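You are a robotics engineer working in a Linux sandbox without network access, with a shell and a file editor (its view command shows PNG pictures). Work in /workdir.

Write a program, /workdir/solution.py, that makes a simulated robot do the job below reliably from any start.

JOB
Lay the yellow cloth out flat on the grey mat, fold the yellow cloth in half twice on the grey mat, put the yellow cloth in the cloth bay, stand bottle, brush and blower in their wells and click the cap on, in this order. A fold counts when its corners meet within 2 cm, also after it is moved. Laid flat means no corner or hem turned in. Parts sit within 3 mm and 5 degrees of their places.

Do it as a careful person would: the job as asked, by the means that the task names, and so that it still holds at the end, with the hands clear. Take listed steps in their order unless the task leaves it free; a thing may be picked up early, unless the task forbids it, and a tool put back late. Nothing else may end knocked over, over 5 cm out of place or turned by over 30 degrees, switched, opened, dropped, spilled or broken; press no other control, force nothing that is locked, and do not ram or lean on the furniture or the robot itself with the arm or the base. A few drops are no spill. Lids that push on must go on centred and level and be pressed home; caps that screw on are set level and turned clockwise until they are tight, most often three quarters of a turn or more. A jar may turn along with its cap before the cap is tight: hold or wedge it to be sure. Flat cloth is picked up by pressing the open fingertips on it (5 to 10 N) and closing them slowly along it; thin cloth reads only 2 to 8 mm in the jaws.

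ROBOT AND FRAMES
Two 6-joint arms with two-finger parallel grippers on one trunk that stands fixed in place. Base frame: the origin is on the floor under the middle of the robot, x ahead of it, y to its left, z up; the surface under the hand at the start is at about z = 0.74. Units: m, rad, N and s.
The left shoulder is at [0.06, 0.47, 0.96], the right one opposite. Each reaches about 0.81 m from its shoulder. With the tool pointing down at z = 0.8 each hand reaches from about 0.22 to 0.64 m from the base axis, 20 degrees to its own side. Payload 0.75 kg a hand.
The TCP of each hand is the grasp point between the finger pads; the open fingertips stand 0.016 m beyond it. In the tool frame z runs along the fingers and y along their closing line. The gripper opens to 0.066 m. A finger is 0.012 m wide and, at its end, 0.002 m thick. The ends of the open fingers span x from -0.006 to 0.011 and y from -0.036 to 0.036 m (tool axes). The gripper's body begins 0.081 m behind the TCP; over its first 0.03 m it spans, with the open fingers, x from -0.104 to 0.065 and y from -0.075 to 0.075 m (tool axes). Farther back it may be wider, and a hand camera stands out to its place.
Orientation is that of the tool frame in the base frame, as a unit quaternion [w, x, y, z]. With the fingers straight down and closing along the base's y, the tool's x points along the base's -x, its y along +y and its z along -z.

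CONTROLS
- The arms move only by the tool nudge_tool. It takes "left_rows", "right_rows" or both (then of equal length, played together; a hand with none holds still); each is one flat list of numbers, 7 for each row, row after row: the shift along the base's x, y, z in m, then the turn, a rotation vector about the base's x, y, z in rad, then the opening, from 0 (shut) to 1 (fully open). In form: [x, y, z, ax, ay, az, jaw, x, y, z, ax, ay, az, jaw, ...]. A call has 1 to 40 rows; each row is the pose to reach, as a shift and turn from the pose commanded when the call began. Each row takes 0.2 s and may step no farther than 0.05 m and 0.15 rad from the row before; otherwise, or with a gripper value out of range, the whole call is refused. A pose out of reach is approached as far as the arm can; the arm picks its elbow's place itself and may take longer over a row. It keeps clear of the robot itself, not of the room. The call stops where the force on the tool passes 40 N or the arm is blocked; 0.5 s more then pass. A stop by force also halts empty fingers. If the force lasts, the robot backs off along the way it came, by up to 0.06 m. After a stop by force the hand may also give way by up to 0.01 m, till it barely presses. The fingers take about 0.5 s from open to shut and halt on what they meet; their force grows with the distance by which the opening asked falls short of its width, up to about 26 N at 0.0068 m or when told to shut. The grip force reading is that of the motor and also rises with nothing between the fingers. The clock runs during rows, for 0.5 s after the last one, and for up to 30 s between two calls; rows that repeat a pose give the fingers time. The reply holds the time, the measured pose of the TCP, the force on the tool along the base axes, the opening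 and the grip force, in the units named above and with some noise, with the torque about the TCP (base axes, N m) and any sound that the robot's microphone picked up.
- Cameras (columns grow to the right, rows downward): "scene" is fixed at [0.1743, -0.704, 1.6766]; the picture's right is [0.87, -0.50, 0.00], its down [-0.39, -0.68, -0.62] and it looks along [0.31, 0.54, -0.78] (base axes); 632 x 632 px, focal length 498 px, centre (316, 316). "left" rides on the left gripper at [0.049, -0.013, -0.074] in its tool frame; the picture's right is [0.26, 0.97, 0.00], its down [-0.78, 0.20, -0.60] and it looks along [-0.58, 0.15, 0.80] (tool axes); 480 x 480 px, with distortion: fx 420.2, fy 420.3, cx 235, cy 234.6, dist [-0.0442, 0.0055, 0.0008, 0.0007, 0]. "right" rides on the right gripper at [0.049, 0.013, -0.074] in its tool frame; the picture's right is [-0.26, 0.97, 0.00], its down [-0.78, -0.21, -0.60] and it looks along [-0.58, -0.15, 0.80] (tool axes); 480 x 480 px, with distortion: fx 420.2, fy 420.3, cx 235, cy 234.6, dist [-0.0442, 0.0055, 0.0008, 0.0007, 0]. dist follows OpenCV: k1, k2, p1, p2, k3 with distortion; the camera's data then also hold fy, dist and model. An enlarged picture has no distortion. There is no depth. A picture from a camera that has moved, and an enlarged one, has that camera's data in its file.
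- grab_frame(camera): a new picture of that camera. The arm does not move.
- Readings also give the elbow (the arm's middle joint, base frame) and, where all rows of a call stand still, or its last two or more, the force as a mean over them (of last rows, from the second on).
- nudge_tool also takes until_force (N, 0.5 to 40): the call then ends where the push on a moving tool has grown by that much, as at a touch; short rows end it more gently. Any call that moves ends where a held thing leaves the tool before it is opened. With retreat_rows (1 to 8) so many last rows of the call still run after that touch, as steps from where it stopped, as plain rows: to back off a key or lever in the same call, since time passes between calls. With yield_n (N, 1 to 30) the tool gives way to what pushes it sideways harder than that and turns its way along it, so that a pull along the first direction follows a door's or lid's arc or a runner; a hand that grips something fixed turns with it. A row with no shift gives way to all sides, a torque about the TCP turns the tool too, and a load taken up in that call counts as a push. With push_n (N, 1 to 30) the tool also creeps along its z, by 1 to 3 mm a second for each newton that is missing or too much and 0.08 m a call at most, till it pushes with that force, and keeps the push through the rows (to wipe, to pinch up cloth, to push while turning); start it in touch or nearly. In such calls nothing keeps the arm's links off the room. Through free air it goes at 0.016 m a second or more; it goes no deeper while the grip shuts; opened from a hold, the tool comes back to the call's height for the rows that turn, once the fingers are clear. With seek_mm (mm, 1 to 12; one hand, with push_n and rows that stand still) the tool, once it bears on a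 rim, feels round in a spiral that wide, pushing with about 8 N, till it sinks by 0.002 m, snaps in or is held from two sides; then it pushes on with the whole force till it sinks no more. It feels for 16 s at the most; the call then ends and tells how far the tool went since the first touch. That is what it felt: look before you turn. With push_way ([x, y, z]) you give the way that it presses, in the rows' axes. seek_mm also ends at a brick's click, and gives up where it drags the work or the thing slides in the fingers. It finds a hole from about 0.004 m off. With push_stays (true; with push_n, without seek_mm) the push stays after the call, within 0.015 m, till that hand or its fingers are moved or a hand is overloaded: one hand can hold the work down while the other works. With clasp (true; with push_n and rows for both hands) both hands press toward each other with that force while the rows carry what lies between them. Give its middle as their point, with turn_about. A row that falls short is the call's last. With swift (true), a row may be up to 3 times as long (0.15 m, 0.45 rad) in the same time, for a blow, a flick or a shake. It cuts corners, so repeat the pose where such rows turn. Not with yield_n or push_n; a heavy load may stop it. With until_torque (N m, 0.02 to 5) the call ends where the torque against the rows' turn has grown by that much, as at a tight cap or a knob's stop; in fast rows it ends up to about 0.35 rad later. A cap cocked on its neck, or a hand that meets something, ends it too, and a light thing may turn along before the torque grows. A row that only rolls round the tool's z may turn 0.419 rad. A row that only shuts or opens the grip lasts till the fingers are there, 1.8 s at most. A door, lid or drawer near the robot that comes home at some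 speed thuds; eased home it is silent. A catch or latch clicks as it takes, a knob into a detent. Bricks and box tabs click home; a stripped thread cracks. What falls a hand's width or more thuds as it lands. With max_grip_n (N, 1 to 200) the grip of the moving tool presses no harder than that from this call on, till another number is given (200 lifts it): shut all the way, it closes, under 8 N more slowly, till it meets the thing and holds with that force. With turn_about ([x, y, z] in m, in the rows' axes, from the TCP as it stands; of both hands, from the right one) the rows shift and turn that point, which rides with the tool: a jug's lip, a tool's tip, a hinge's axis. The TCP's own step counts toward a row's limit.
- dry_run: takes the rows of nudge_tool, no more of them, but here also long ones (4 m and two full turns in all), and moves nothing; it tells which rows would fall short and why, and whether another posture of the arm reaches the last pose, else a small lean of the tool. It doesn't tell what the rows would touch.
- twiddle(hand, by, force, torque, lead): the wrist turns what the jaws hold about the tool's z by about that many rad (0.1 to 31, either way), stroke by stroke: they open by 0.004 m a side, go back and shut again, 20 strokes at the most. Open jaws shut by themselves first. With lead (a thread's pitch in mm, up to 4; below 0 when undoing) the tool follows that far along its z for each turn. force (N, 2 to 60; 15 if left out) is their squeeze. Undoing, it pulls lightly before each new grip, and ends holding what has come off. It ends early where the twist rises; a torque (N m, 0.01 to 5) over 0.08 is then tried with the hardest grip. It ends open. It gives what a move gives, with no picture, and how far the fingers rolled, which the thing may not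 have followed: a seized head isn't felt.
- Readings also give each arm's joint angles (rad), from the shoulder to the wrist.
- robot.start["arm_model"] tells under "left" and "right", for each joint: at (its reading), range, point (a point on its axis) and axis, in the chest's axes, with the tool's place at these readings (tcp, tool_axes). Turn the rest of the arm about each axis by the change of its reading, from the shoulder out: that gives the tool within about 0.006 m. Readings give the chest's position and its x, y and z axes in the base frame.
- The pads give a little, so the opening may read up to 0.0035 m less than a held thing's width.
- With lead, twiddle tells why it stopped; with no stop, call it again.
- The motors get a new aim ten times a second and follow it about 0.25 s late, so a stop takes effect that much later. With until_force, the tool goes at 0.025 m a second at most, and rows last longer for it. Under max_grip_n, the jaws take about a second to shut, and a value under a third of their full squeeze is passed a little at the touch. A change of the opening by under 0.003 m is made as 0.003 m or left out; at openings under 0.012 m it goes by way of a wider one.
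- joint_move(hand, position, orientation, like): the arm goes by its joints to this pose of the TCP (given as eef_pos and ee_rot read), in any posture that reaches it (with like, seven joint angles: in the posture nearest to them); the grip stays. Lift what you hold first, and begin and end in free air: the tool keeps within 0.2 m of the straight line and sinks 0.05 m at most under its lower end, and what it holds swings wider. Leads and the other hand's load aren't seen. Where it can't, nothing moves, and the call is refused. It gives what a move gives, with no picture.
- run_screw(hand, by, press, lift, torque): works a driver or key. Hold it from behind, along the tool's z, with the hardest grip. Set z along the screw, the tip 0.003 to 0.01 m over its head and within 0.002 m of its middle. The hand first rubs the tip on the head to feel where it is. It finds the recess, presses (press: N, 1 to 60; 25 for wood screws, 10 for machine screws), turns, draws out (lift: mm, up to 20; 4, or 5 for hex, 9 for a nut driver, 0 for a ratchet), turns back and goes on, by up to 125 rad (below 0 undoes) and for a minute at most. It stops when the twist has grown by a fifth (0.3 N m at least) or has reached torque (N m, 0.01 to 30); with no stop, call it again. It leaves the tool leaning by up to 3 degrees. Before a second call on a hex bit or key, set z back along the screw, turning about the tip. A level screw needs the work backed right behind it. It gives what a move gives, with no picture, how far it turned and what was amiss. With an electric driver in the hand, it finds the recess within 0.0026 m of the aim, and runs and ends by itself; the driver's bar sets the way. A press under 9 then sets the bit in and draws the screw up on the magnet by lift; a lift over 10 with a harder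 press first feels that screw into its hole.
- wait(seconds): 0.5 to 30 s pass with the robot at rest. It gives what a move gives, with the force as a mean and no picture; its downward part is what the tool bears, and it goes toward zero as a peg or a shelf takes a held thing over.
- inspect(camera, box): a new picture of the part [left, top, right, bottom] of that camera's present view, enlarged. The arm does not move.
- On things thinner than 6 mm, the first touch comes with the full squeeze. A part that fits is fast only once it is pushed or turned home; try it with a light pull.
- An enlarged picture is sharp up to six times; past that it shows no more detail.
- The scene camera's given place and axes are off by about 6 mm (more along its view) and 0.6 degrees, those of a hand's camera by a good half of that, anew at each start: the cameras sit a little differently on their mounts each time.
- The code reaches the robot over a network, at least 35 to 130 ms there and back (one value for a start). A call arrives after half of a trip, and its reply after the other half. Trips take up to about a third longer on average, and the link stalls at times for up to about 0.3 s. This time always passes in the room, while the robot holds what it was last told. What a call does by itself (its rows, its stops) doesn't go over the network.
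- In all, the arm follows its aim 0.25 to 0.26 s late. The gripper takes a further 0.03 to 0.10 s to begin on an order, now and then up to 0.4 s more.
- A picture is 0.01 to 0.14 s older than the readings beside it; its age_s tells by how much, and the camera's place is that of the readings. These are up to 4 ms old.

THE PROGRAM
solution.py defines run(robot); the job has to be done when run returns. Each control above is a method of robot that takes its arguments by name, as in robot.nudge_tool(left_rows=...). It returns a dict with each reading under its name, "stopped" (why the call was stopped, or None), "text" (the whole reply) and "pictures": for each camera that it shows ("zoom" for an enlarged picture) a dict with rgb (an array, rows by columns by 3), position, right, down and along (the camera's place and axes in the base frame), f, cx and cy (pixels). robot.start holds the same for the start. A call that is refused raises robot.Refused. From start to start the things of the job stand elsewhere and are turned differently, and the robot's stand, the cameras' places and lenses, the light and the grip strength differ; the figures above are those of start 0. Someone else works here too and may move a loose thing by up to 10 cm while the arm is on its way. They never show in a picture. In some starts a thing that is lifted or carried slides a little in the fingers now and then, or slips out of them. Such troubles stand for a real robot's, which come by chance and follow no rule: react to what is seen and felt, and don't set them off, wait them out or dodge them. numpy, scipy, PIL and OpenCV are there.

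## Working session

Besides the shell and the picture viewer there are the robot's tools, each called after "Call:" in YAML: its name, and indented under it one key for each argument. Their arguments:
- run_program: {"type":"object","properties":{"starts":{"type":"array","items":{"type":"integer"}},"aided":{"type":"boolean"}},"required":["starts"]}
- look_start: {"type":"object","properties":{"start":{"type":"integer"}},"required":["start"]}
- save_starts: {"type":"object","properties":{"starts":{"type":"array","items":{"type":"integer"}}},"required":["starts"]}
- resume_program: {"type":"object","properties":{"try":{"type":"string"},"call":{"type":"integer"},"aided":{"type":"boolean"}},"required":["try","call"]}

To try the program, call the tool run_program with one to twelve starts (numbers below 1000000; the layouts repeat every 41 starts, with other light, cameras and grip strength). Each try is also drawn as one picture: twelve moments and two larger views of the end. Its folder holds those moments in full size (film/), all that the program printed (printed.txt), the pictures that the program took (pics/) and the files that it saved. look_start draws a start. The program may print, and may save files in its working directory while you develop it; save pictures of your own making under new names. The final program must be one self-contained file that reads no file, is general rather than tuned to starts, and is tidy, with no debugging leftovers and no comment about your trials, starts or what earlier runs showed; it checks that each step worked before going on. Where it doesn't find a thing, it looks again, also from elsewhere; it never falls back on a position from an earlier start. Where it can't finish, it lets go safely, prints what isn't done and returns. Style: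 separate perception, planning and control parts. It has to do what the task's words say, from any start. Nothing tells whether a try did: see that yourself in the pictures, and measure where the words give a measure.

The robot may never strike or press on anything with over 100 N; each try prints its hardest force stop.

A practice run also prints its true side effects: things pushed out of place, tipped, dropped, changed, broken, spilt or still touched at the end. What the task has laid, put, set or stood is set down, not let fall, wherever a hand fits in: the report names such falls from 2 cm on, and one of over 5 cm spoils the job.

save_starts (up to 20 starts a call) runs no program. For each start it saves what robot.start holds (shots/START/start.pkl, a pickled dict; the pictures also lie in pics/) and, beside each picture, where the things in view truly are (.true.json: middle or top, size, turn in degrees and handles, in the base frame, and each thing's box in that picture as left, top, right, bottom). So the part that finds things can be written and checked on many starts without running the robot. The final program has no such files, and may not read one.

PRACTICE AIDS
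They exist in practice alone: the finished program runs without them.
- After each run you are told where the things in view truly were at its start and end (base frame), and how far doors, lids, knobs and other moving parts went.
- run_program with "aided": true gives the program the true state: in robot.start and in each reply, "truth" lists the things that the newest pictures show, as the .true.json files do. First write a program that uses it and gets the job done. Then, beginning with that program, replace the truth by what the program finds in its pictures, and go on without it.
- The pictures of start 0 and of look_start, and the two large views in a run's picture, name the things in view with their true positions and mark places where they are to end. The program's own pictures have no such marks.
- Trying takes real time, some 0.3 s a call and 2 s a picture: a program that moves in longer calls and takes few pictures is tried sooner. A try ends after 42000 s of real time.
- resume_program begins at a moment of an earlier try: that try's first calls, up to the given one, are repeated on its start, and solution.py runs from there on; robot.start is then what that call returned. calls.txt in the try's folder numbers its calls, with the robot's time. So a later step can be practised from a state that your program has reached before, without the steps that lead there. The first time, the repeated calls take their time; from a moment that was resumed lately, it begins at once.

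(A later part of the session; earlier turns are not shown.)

```bash
cd /workdir; cat src/n_cloth.py
```

```text
# ======================================================================================================
# Control: the cloth
# ======================================================================================================
class ClothWork:
    """Spreads, folds and stows the cloth."""

    def __init__(self, rig):
        self.rig, self.room, self.calibration = rig, rig.room, rig.calibration
        self.middle = self.calibration.mat([0.0, 0.3, TABLE])  # where the cloth is looked for first
        self.worn, self.opposite = [], False  # where corners were last let go, and whether they were opposite ones
        self.turned = False  # whether the last lay turned the cloth over, which leaves the held hem folded on top
        self.missed = LEVEL  # where a close look last failed to show a tip
        self.views = []  # each hand's last picture for an outline
        self.held = {}  # by hand: the bearing that the held tip points to, from the bearing that the hand faces

    # ------------------------------------------------------------------------------------------ looking
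    def outline(self, hands=HANDS, distance=0.46, z=TABLE + 0.002):
        """The cloth's outline, from as many pictures as it takes to see all round it."""
        rig, views = self.rig, []
        elsewhere = [self.calibration.mat([x, y, TABLE]) for x, y in ((0, 0), (0, 0.35), (0, -0.3), (0, 0.6), (0.25, 0.35))]
        targets = {hand: self.middle - 0.03 * unit(at_height(self.middle - SHOULDER[hand], 0)) for hand in hands}
        for tries in range(8):
            views += rig.sight(targets, distance, swing=0.4 * (tries % 3 - 1) * (tries > 1))
            outline = Outline(views, self.calibration, z)
            if not outline.found and not elsewhere:
                break
            wanted = [elsewhere.pop(0)] if not outline.found else [
                gap for gap in outline.gaps() if all(norm(gap - rig.tip(hand)) > 0.12 for hand in self.held)]
            if outline.found:
                self.middle, self.views = outline.centre, list({view.camera: view for view in views}.values())
                if not wanted or tries >= 3:
                    return outline
            targets = {min(hands, key=lambda hand: norm(point - SHOULDER[hand])): point for point in wanted[::-1]}
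        raise Failed("the cloth is not to be seen")

    def close_look(self, *hands, z=TABLE + 0.004):
        return Outline([self.rig.look(hand) for hand in hands], self.calibration, z)

    def turned_in(self, square):
        """The places of the corners that an enlarged picture shows cut short."""
        rig, places, self.angles = self.rig, set(), []
        for view, place in product(self.views + [rig.look("scene")], (0, 16, 32, 48)):
            corner = square.rim[place]
            if square.lack[place] < 0.02 and top_view(view, circle(*corner[:2], 0.012, TABLE, 6), self.calibration.arm)[1].all():
                angle = Outline([rig.magnify(view, corner)], self.calibration, detail=corner).bluntness(corner)
                self.angles.append((place, view.camera, angle))
                if angle is not None and angle > (2.27 if view.camera == "scene" else 2.53):
                    places.add(place)
        return sorted(places)

    # ------------------------------------------------------------------------------------------ holding
    def holds(self):
        return {hand: Hold.of(hand, self.rig.tool(hand)) for hand in self.held}

    def grips(self, hand):
        return 0.0006 < self.rig.opening[hand] < 0.012

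    def approach(self, holds, jaws=None):
        """Bring the hands over their holds, open unless `jaws` says otherwise; an idle hand gets out of the way."""
        goals = {hand: self.rig.arm(hand).joints(hover_over(hold)) for hand, hold in holds.items()}
        goals.update({hand: resting_joints(self.room, hand) for hand in HANDS if hand not in holds and hand not in self.held})
        self.rig.travel(goals, hold=1, jaws=jaws or {hand: 1.0 for hand in holds})

    def touch(self, holds, jaws, push):
        """From the hover, set the fingertips down and press."""
        rig = self.rig
        rig.glide({hand: [hold.pose.shifted(0.016 * UP)] for hand, hold in holds.items()}, 0.08, jaws=jaws)
        rig.settle({hand: hold.pose.shifted(0.013 * UP) for hand, hold in holds.items()}, 0.002, 2)
        rig.glide({hand: [hold.pose.shifted(0.002 * UP)] for hand, hold in holds.items()}, 0.05)
        rig.grip(jaws, 3, push_n=push, push_way=[0, 0, -1])

    def pinch(self, holds, jaws, push=6.0, rows=4):
        """Press the fingertips down and close them over so many rows."""
        rig = self.rig
        self.touch(holds, jaws, push)
        for _ in range(2):
            closing = {hand: [(1e-4 * (k % 2) * UP, LEVEL, max(0, rig.jaw[hand] * (1 - (k + 1) / rows))) for k in range(rows + 2)]
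                       for hand in holds}
            if not rig.send(closing):
                break
        self.held.update({hand: 0.0 for hand in holds})

    def slide_jaws(self, stays, jaw, rows, still=1, rise=0.0, lean=0.0, **options):
        """Open or shut the jaws while one finger keeps its place: the one on the side `stays`, by hand.

        Meanwhile that finger rises by `rise`, and the hand leans towards it by `lean`."""
        rig, tracks, jaws = self.rig, {}, {}
        times = np.minimum(1, np.arange(1, rows + still + 1) / rows)
        for hand, way in stays.items():
            start, first = Hold.of(hand, rig.tool(hand)), max(rig.jaw[hand], rig.opening[hand] / JAW_SPAN)
            side = np.sign(start.pose.r[:, 1] @ way)
            pivot = start.tip + side * max(first * JAW_SPAN, 0.003) / 2 * start.pose.r[:, 1]
            tracks[hand], jaws[hand] = [], first + times * (jaw - first)
            for t, opening in zip(times, jaws[hand] * JAW_SPAN):
                hold = start.at(start.tip, start.lean + lean * t ** 2 * way)
                hold = hold.at(pivot + t ** 2 * rise * UP - side * max(opening, 0.003) / 2 * hold.pose.r[:, 1])
                tracks[hand].append(rig.arm(hand).joints(hold.pose, rig.joints[hand]))
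            if any(q is None for q in tracks[hand]):
                return rig.grip({hand: jaw for hand in stays}, rows, **options)
        return rig.play({hand: np.array(track) for hand, track in tracks.items()}, jaws, **options)

    def pinch_tips(self, tips, turn=0.0):
        """Pinch tips of the cloth, after a close look at each; a pinch that comes up empty is tried wider."""
        rig = self.rig
        joints = rig.joints if self.held else None
        plans = {hand: plan_tip_pinch(self.room, hand, tip, turn, joints) for hand, tip in tips.items()}
        if None in plans.values():
            raise Failed("a corner is out of reach")
        holds = {hand: plan[0] for hand, plan in plans.items()}
        self.approach(holds)
        for hand, tip in tips.items():
            close = Outline([rig.look(hand)], self.calibration)
            near = [other for other in (close.tips if close.found else []) if norm(other.point - tip.point) < 0.025]
            if near:
                shift = min(near, key=lambda other: norm(other.point - tip.point) - 0.01 * other.score).point - tip.point
                moved = holds[hand].at(holds[hand].tip + shift)
                holds[hand] = moved if rig.arm(hand).joints(moved.pose) is not None else holds[hand]
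            elif (not close.found or norm(close.points - tip.point).min() > 0.035) and norm(tip.point - self.missed) > 0.02:
                self.missed = tip.point
                raise Failed("the corner is no longer there")
        self.pinch(holds, {hand: tip.opening / JAW_SPAN for hand, tip in tips.items()})
        again = {hand: hold.at(hold.tip - 0.011 * tips[hand].out) for hand, hold in holds.items() if not self.grips(hand)}
        if again:
            rig.withdraw(again, 0.02)
            self.pinch(again, {hand: tips[hand].opening / JAW_SPAN + 0.12 for hand in again}, 8.0)
        if not all(self.grips(hand) for hand in holds):
            raise Failed("a pinch came up empty")
        self.held.update({hand: bearing(tip.out) - holds[hand].facing for hand, tip in tips.items()})

    def carry(self, stages, speed=0.14):
        """Move the holding hands through stages; fails if the cloth leaves one of them."""
        rig = self.rig
        poses = plan_carry(self.room, rig.joints, stages)
        for _ in range(3):
            stopped = rig.glide(poses, speed)
            if not all(self.grips(hand) for hand in poses):
                raise Failed("the cloth slipped out")
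            if not stopped:
                return
            reached = np.sum([[rig.tool(hand).gap(pose)[0] for pose in way] for hand, way in poses.items()], 0).argmin()
            poses = {hand: way[min(reached + 1, len(way) - 1):] for hand, way in poses.items()}
        raise Failed("the hands were stopped: " + stopped)

    def lay(self, ends, way, length, travel, trail, fullness=1.6, speed=0.11):
        """Lift the cloth clear, and lay it along `way` until the hands are at `ends`."""
        for less in np.arange(0, 0.12, 0.015):
            stages = lay_stages(ends, way, length, travel - less, trail, fullness)
            if can_hold(self.room, stages[0]):
                break
        rising = blend(self.holds(), stages[0], 0.15)
        self.carry([{hand: hold.at(at_height(hold.tip, stages[0][hand].tip[2])) for hand, hold in rising.items()}, stages[0]])
        self.rig.wait(0.8)
        self.carry(stages[1:], speed)

    def release(self, jaw, away=None):
        """Open the holding hands, each moving `away` meanwhile, and draw them back along their fingers."""
        rig, hands = self.rig, list(self.held)
        self.held = {}
        if away:
            rig.shift({hand: [away[hand]] for hand in hands}, 0.03, {hand: jaw for hand in hands})
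        else:
            rig.grip({hand: jaw for hand in hands}, 2)
        rig.withdraw(hands)

    def put_down(self):
        """After a failure: lower what is still held to the table, and let go."""
        empty = {hand: self.held.pop(hand) for hand in list(self.held) if not self.grips(hand)}
        if empty:
            self.rig.grip({hand: 0.5 for hand in empty})
            self.rig.withdraw(empty)
        if len(self.held) == 1:
            self.rig.rest(*(hand for hand in HANDS if hand not in self.held))
        holds = self.holds()
        if holds:
            middle = np.mean([hold.tip for hold in holds.values()], 0)
            height = middle[2] - TABLE
            goal = np.array([self.calibration.mat.p[0] - 0.08, 0.0 if len(holds) == 2 else -0.1 * SIDE[next(iter(holds))], 0.0])
            shift = at_height(goal - middle, 0) * min(1.0, height / 0.1) if height > 0.03 else LEVEL
            self.carry([{hand: hold.at(at_height(hold.tip + shift, TABLE + 0.012)) for hand, hold in holds.items()}])
            self.worn = [self.rig.tip(hand) for hand in holds]
            self.release(0.6)

    # ---------------------------------------------------------------------------------------- spreading
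    def span(self):
        return norm(self.rig.tip("left") - self.rig.tip("right"))

    def corner_holds(self, middle, way, span, height):
        """Holds for two corners that lead the cloth along `way`, each hand turned as its corner would have it."""
        holds = {}
        for hand, hold in self.holds().items():
            tip = at_height(middle - SIDE[hand] * span / 2 * LEFTWARD, TABLE + height)
            facing = hold.facing + wrap(bearing(way - SIDE[hand] * LEFTWARD) - hold.facing - self.held[hand])
            home = bearing(tip - SHOULDER[hand])
            holds[hand] = Hold(tip, np.clip(facing, home - 2.2, home + 2.2))
        return holds

    def take_from_heap(self, outline):
        """Draw the likeliest corner out to the right, and take the end of the hem that trails from it as well."""
        rig, mat = self.rig, self.calibration.mat
        hand, tip = first_corner(self.room, outline, self.worn)
        self.pinch_tips({hand: tip})
        place = np.array([mat.p[0] - 0.07, -0.03, TABLE])
        if hand == "left":
            self.drag("left", place + 0.012 * UP, 0.1)
            self.release(0.6)
            self.middle = place + 0.12 * LEFTWARD
            self.pinch_tips({"right": self.outline(["left"], 0.4).tip_near(place - 0.02 * LEFTWARD)})
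        for hang in (True,) if self.worn else (False, True):
            self.drag("right", place - (0.17 if hang else 0.07) * LEFTWARD + 0.07 * UP, 0.07, 0.5 * LEFTWARD, hang)
            self.middle = at_height(rig.tip("right") + 0.17 * LEFTWARD, TABLE)
            outline = self.outline(["left"], 0.42)
            tip = second_corner(self.room, outline, rig.tip("right"), rig.joints, hang)
            if tip is not None:
                self.pinch_tips({"left": tip})
                return outline
        raise Failed("no second corner is in reach")

    def drag(self, hand, goal, lift, lean=LEVEL, hang=False):
        """Lift a held tip and draw it to the goal, where it points to the right. With `hang`, the cloth first hangs from it."""
        hold = self.holds()[hand]
        home = bearing(goal - SHOULDER[hand])
        end = Hold(goal, np.clip(hold.facing + wrap(-np.pi / 2 - hold.facing - self.held[hand]), home - 1.9, home + 1.9), lean)
        if hang:
            self.lay({hand: end}, -LEFTWARD, 0.29, 0.36, 0.0, speed=0.16)
        else:
            ways = [hold.towards(end, t) for t in (0.25, 0.7)]
            self.carry([{hand: way.at(at_height(way.tip, TABLE + lift))} for way in ways] + [{hand: end}])

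    def stretch(self, middle, way):
        """Draw the two held corners apart until the cloth between them is taut. Gives their distance."""
        self.carry([self.corner_holds(middle, way, max(0.2, min(self.span(), 0.27)), 0.1)])
        for _ in range(10):
            before = self.span()
            self.rig.grip({"left": 0.0}, 10, push_n=3, push_way=[0, 1, 0])
            if not all(self.grips(hand) for hand in HANDS):
                raise Failed("the cloth slipped out")
            if self.span() < before + 0.006 or self.span() > 0.35:
                break
        return self.span()

    def spread_once(self, outline, square):
        """Take two corners, let the cloth hang from them, and lay it down again, with each face up in turn.

        What is turned under comes on top when the cloth is turned over, and there it unrolls as it trails."""
        if square is not None:
            candidates = side_candidates(outline, square, self.worn, self.turned)
        elif self.opposite:
            candidates = apex_candidates(outline, self.worn)
        elif not self.worn or Sheet(outline).excess(CLOTH_SIDE, STRIP_WIDTH) < 0.03:
            candidates = []  # an untouched heap, or doubled cloth that would stay so between two hands
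        else:
            candidates = edge_candidates(outline, self.worn, self.turned)
        tips, self.opposite = choose_pair(self.room, candidates, outline.centre), False
< truncated lines 254-298 >
...e.p for point in self.worn], middle

    def unskew(self, outline, square, skew):
        self.stroke(plan_unskew(self.room, outline, square, skew))

    def on_mat(self, points):
        return np.abs(self.calibration.mat.inv()(points)[:, :2]).max() < MAT_HALF + 0.003

    def spread(self, deadline):
        """Lay the cloth and tidy it, again and again, until it is flat on the mat. Gives its outline."""
        draws, unskews, way, laid_skew, curled, trailed = 0, 0, 1, None, 0, {}
        while self.rig.clock < deadline:
            outline = self.outline()
            trusted = -unit(np.mean(self.worn, 0) - outline.centre) if self.worn and not draws else way * AHEAD
            square = Square(outline, trusted) if outline.area > 0.62 * CLOTH_SIDE ** 2 else None
            square = square if square is not None and square.support > 0.3 else None
            faults = square.faults(0.008 + 0.0007 * draws) if square else []
            curls = self.turned_in(square) if square and square.support > 0.6 and not self.turned and curled < 2 else []
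            faults += curls
            stuck = square is not None and any(square.lack[place] > max(0.0125, 0.8 * lack) for place, lack in trailed.items())
            trailed = {}
            try:
                if (square is None or self.turned or square.support < 0.42 or curls and draws >= 2 or stuck
                        or faults and square.lack.max() > (0.07, 0.05, 0.035, 0.02, 0)[min(draws, 4)]):
                    draws, unskews, way, laid_skew, curled = 0, 0, 1, None, curled + bool(curls and draws)
                    self.spread_once(outline, square)
                    continue
                laid_skew = square.skew if laid_skew is None else laid_skew
                excess = square.skew + np.clip(0.8 * laid_skew, -0.0175, 0.0175)  # some of the skew comes back in folding
                if faults or (not draws and square.lack.max() > 0.006) or (draws < 6 and not self.on_mat(outline.points)):
                    worst = square.rim[max(faults, key=lambda place: square.lack[place])] if faults and draws else LEVEL
                    goals = {way: draw_goal(self.room, square, way, 0.01 + 2 * square.lack.max()) for way in (1, -1)}
                    way = 1 if worst[0] < square.pose.p[0] else -1
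                    way = way if way * (goals[way] - square.pose.p)[0] > 0.012 else -way
                    draws += 1
                    self.draw(outline, square, goals[way])
                    trailed = {place: square.lack[place] for place in ((0, 48) if way > 0 else (16, 32)) if place in faults}
                elif abs(excess) > 0.016 and unskews < 2:
                    unskews += 1
                    self.unskew(outline, square, excess + 0.019 * np.sign(excess))
                else:
                    return outline
            except Failed as trouble:
                print("spreading:", trouble)
                self.put_down()
        raise Failed("the cloth does not lie flat")

    # ------------------------------------------------------------------------------------------ folding
    def fold_first(self, outline):
        """Pinch the cloth at the middles of its left and right edges, lift it, turn it, and lay both halves down together.

        The strip then points at the robot, with its fold on the right."""
        sheet = Sheet(outline)
        near_right, far_right, far_left, near_left = sheet.corners
        edges = {"left": (near_left + far_left) / 2, "right": (near_right + far_right) / 2}
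        points = {hand: edge + SIDE[hand] * 0.011 * sheet.across - 0.0035 * sheet.ahead for hand, edge in edges.items()}  # a pinch drifts ahead
        holds = plan_fold_pinches(self.room, points, np.pi / 2)
        self.approach(holds)
        if self.close_look(*HANDS).overlap(outline) < 0.4:
            raise Failed("the cloth is no longer there")
        self.pinch(holds, {hand: 0.55 for hand in HANDS})
        self.rig.shift({hand: [0.012 * UP] for hand in HANDS}, 0.02)
        if not all(self.grips(hand) for hand in holds):
            raise Failed("a pinch came up empty")
        crease, turn = strip_place(self.room), wrap(np.pi - bearing(points["left"] - points["right"]))
        ends = {hand: Hold(crease + SIDE[hand] * self.span() / 2 * AHEAD + 0.008 * UP, hold.facing + turn) for hand, hold in holds.items()}
        self.lay(ends, -LEFTWARD, 0.142, 0.175, 0.45, 1.8)
        self.release(0.2, {hand: -0.004 * LEFTWARD for hand in HANDS})
        self.middle = crease + 0.065 * LEFTWARD

    def scoop(self, hand, scoop, skim):
        """From the hover, feel for the mat, skim over it in under the edge, and shut the upper finger on the cloth."""
        rig, floor = self.rig, 0.0
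        rig.glide({hand: [scoop.pose(-0.016, 0.012)]}, 0.08)
        for _ in range(2):
            aim = floor - 0.003
            rig.glide({hand: [scoop.pose(-0.016, aim)]}, 0.04)
            floor = rig.tip(hand)[2] - scoop.pose(0, 0)(TIP)[2]
            if floor > aim + 0.0015:
                break
        for depth in (-0.013, scoop.depth / 2, scoop.depth):
            rig.glide({hand: [scoop.pose(depth, floor + skim + 0.25 * max(0, depth - 0.008))]}, 0.03)
        if self.slide_jaws({hand: -scoop.inward}, 0.0, 4, still=2, rise=0.003):
            rig.grip({hand: 0.0}, 2)
        self.held[hand] = 0.0

    def clamp_corner(self, strip):
        """Clamp both layers of the strip's open near corner with the left hand. Gives the scoop, and where the corner is.

        They lie too flat for that, so the right hand first gathers them into an arch."""
        rig, way, across, corner = self.rig, strip.ahead, strip.across, strip.corners[3]
        spare = np.clip(2 * (strip.sides[3] - STRIP_WIDTH), 0, 0.012)  # how far one layer may lie short of the other
        for look in (True, False):
            scoop = plan_scoop(self.room, "left", corner + 0.029 * way, -across, way, 0.03 + spare, 0.014 + spare)
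            helper = Hold(scoop.edge - (0.027 + scoop.depth) * across, bearing(across), 0.45 * across)
            if look:
                rig.travel({"left": rig.arm("left").joints(scoop.hover), "right": rig.arm("right").joints(hover_over(helper))},
                           hold=1, jaws={"left": scoop.opening / JAW_SPAN, "right": 1.0})
                corner = self.close_look("right").corner(corner, -way, across)
                if corner is None:
                    raise Failed("the cloth is no longer there")
        self.touch({"right": helper}, {"right": 0.76}, 6.0)
        rig.grip({"right": 0.545}, 3)
        self.scoop("left", scoop, 0.001)
        rig.shift({"right": [0.006 * UP]}, 0.03)
        rig.grip({"right": 1.0})
        rig.withdraw(["right"])
        if not self.grips("left"):
            raise Failed("a clamp came up empty")
        self.v = dict(first=corner - strip.corners[3])
        return scoop, (corner + strip.corners[3]) / 2

    def fold_second(self, outline):
        """Turn the strip's near end over on to its far end, with a clamp on each side."""
        rig, strip = self.rig, Sheet(outline)
        way, across = strip.ahead, strip.across
        goal = outline.corner(strip.corners[2], way, across)
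        goal = strip.corners[2] if goal is None else goal
        left, corner = self.clamp_corner(strip)
        tail = at_height(corner - rig.tip("left"), 0)
        right = Scoop(strip.corners[0] + 0.024 * way, across, way, 0.036, 0.03, slant=0.0)
        self.pinch_edge("right", right.edge, across, right.opening / JAW_SPAN)
        apart = (rig.tip("left") - rig.tip("right")) @ across
        rig.glide({"left": [rig.tool("left").shifted(0.008 * UP + 0.004 * across)],
                   "right": [plan_lean_over(self.room, "right", rig.tip("right") + 0.012 * UP - self.taut * across, right)]}, 0.06)
        far = at_height(goal + (tail @ way + self.beyond) * way - (tail @ across - self.wider) * across, TABLE + self.high)
        line = rig.tip("right") - rig.tip("left")
        for back in np.arange(0, 0.04, 0.012):
            tips = {"left": far - back * way}
            tips["right"] = at_height(tips["left"] + (line @ across + 0.002) * across - (line @ way) * way, TABLE + 0.022)
            joints = {hand: rig.arm(hand).joints(rig.tool(hand).shifted(-back * way), rig.joints[hand]) for hand in HANDS}
            flips = {hand: joints[hand] is not None and plan_flip(self.room, hand, joints[hand], tips[hand], scoop)
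                     for hand, scoop in zip(HANDS, (left, right))}
            if all(flips.values()):
                break
        else:
            raise Failed("the strip's far end is out of reach")
        self.v.update(back=back, tail=tail @ np.column_stack([way, across]), apart=apart, goal=goal - strip.corners[2])
        if back:
            rig.shift({hand: [-back * way] for hand in HANDS}, 0.05)
        rig.glide({hand: poses[:13] for hand, poses in flips.items()}, 0.1)
        moved = self.creep(outline, goal, strip, back)
        for share in (1, 0.6, 0.3, 0):
            lasts = {hand: [pose.shifted(share * moved) for pose in poses[13:]] for hand, poses in flips.items()}
            if all(straight_path(rig.arm(hand), rig.joints[hand], poses) is not None for hand, poses in lasts.items()):
                break
        self.v.update(share=share * 0.001)
        rig.glide(lasts, 0.06)
        rig.settle({hand: poses[-1] for hand, poses in lasts.items()}, 0.0015, 2)
        if not all(self.grips(hand) for hand in HANDS):
            raise Failed("the cloth slipped out")
        self.let_out(left, right)
        self.middle = strip.centre + CLOTH_SIDE / 4 * way

    def creep(self, outline, corner, strip, back):
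        """How much more than usual the strip's far corner has crept since the outline was seen, but for being drawn back."""
        view, way, across = self.rig.look("left"), strip.ahead, strip.across
        edge, drawn = corner - 0.055 * across, (back + 0.008) * way
        offsets = outline.offset(edge, way, 0.035), Outline([view], self.calibration, TABLE + 0.004).offset(edge - drawn, way, 0.035)
        aside = side_offset(view, corner - drawn, way, across)
        return (0 if None in offsets else offsets[1] - offsets[0]) * way + (0 if aside is None else aside + 0.006) * across

    def let_out(self, left, right):
        """Let the folded side go first, then the corners."""
        self.slip_out("right", right, 0.022)
        self.slip_out("left", left, 0.004)
        self.rig.shift({hand: [0.028 * UP + share * left.inward for share in (0, -0.01, -0.02)] for hand in HANDS}, 0.06)
        self.rig.withdraw(HANDS, 0.03)

    def slip_out(self, hand, scoop, rise):
        """Open a clamp a little, and draw it out sideways."""
        del self.held[hand]
        self.slide_jaws({hand: -scoop.inward}, 0.25, 3)
        self.rig.shift({hand: [rise * UP - (scoop.depth + 0.016) * unit(at_height(self.rig.tool(hand).r[:, 2], 0))]}, 0.04)

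    def pinch_edge(self, hand, edge, inward, jaw):
        """Press one fingertip on the cloth and keep it there, while the other pushes the edge against it."""
        rig = self.rig
        for push in (6.0, 5.0, 7.0):
            self.approach({hand: plan_edge_pinch(self.room, hand, edge, inward, jaw * JAW_SPAN)})
            offset = self.close_look(hand, z=TABLE + 0.008).offset(edge, -inward, 0.012)
            if offset is None:
                raise Failed("the cloth is no longer there")
            self.touch({hand: plan_edge_pinch(self.room, hand, edge - offset * inward, inward, jaw * JAW_SPAN)}, {hand: jaw}, push)
            self.slide_jaws({hand: inward}, 0.0, 7, still=2, lean=0.2)
            if self.grips(hand):
                self.held[hand] = 0.0
                return
            rig.shift({hand: [0.006 * UP]}, 0.03, {hand: max(0.3, rig.opening[hand] / JAW_SPAN)})
            rig.withdraw([hand], 0.04)
        raise Failed("a pinch came up empty")

    # ------------------------------------------------------------------------------------------ stowing
    def clamp_square(self, square):
        """Clamp all layers of the folded cloth at its closed corner, while the left hand holds it down if it can."""
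        rig, corner, inward = self.rig, square.corners[0], unit(square.ahead + square.across)
        points = [corner + across * square.across + ahead * square.ahead for ahead in (0.075, 0.05, 0.025) for across in (0.11, 0.13)]
        pin = plan_pin(self.room, "left", points, -0.3 * square.across)
        aside = rig.arm("left").joints(hover_over(pin)) if pin else resting_joints(self.room, "left")
        for look in (True, False):
            scoop = plan_scoop(self.room, "right", corner, inward, np.cross(inward, UP), 0.048, 0.034)
            if look:
                rig.travel({"right": rig.arm("right").joints(scoop.hover), "left": aside},
                           hold=1, jaws={"right": scoop.opening / JAW_SPAN, "left": 0.0})
                seen = self.close_look("right").corner(corner, -square.ahead, -square.across)
                if seen is None:
                    raise Failed("the cloth is no longer there")
                corner = (corner + seen) / 2 if norm(seen - corner) < 0.012 else seen
        if pin:
            self.touch({"left": pin}, {"left": 0.0}, 5.0)
        for skim in (0.001, -0.001, -0.002):
            if "right" in self.held:
                self.slip_out("right", scoop, 0.0)
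                rig.glide({"right": [scoop.hover]}, 0.06, jaws={"right": scoop.opening / JAW_SPAN})
            self.scoop("right", scoop, skim)
            if 0.0028 < rig.opening["right"] < 0.008:  # the thickness of four layers
                break
        if pin:
            rig.withdraw(["left"], 0.08)
        if not self.grips("right"):
            raise Failed("a clamp came up empty")

    def stow(self, outline):
        """Take the folded cloth by its closed corner, and draw it over the case's wall into the bay."""
        self.clamp_square(Sheet(outline))
        self.carry(stow_stages(self.room, self.holds()["right"]), 0.08)
        self.release(0.35, {"right": 0.004 * UP - 0.006 * unit(self.holds()["right"].lean)})
        self.middle = self.room.case([0, 0, TABLE])

    def take_back(self, outline):
        """Lift cloth that has come to lie badly on the case, and lay it on the mat."""
        case = self.room.case
        point = case(at_height(np.clip(case.inv()(outline.centre), -0.06, 0.06), BAY_FLOOR + 0.002))
        plan = plan_pinch(self.room, "right", point, 0.0, 1.6)
        if plan is None:
            raise Failed("the cloth is out of reach")
        self.approach({"right": plan[0]})
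        self.pinch({"right": plan[0]}, {"right": 0.7})
        if not self.grips("right"):
            raise Failed("a pinch came up empty")
        self.drag("right", cloth_place(self.room, -1) + 0.012 * UP - 0.06 * LEFTWARD, 0.0, hang=True)
        self.release(0.6)
        self.middle = cloth_place(self.room, -1)
```

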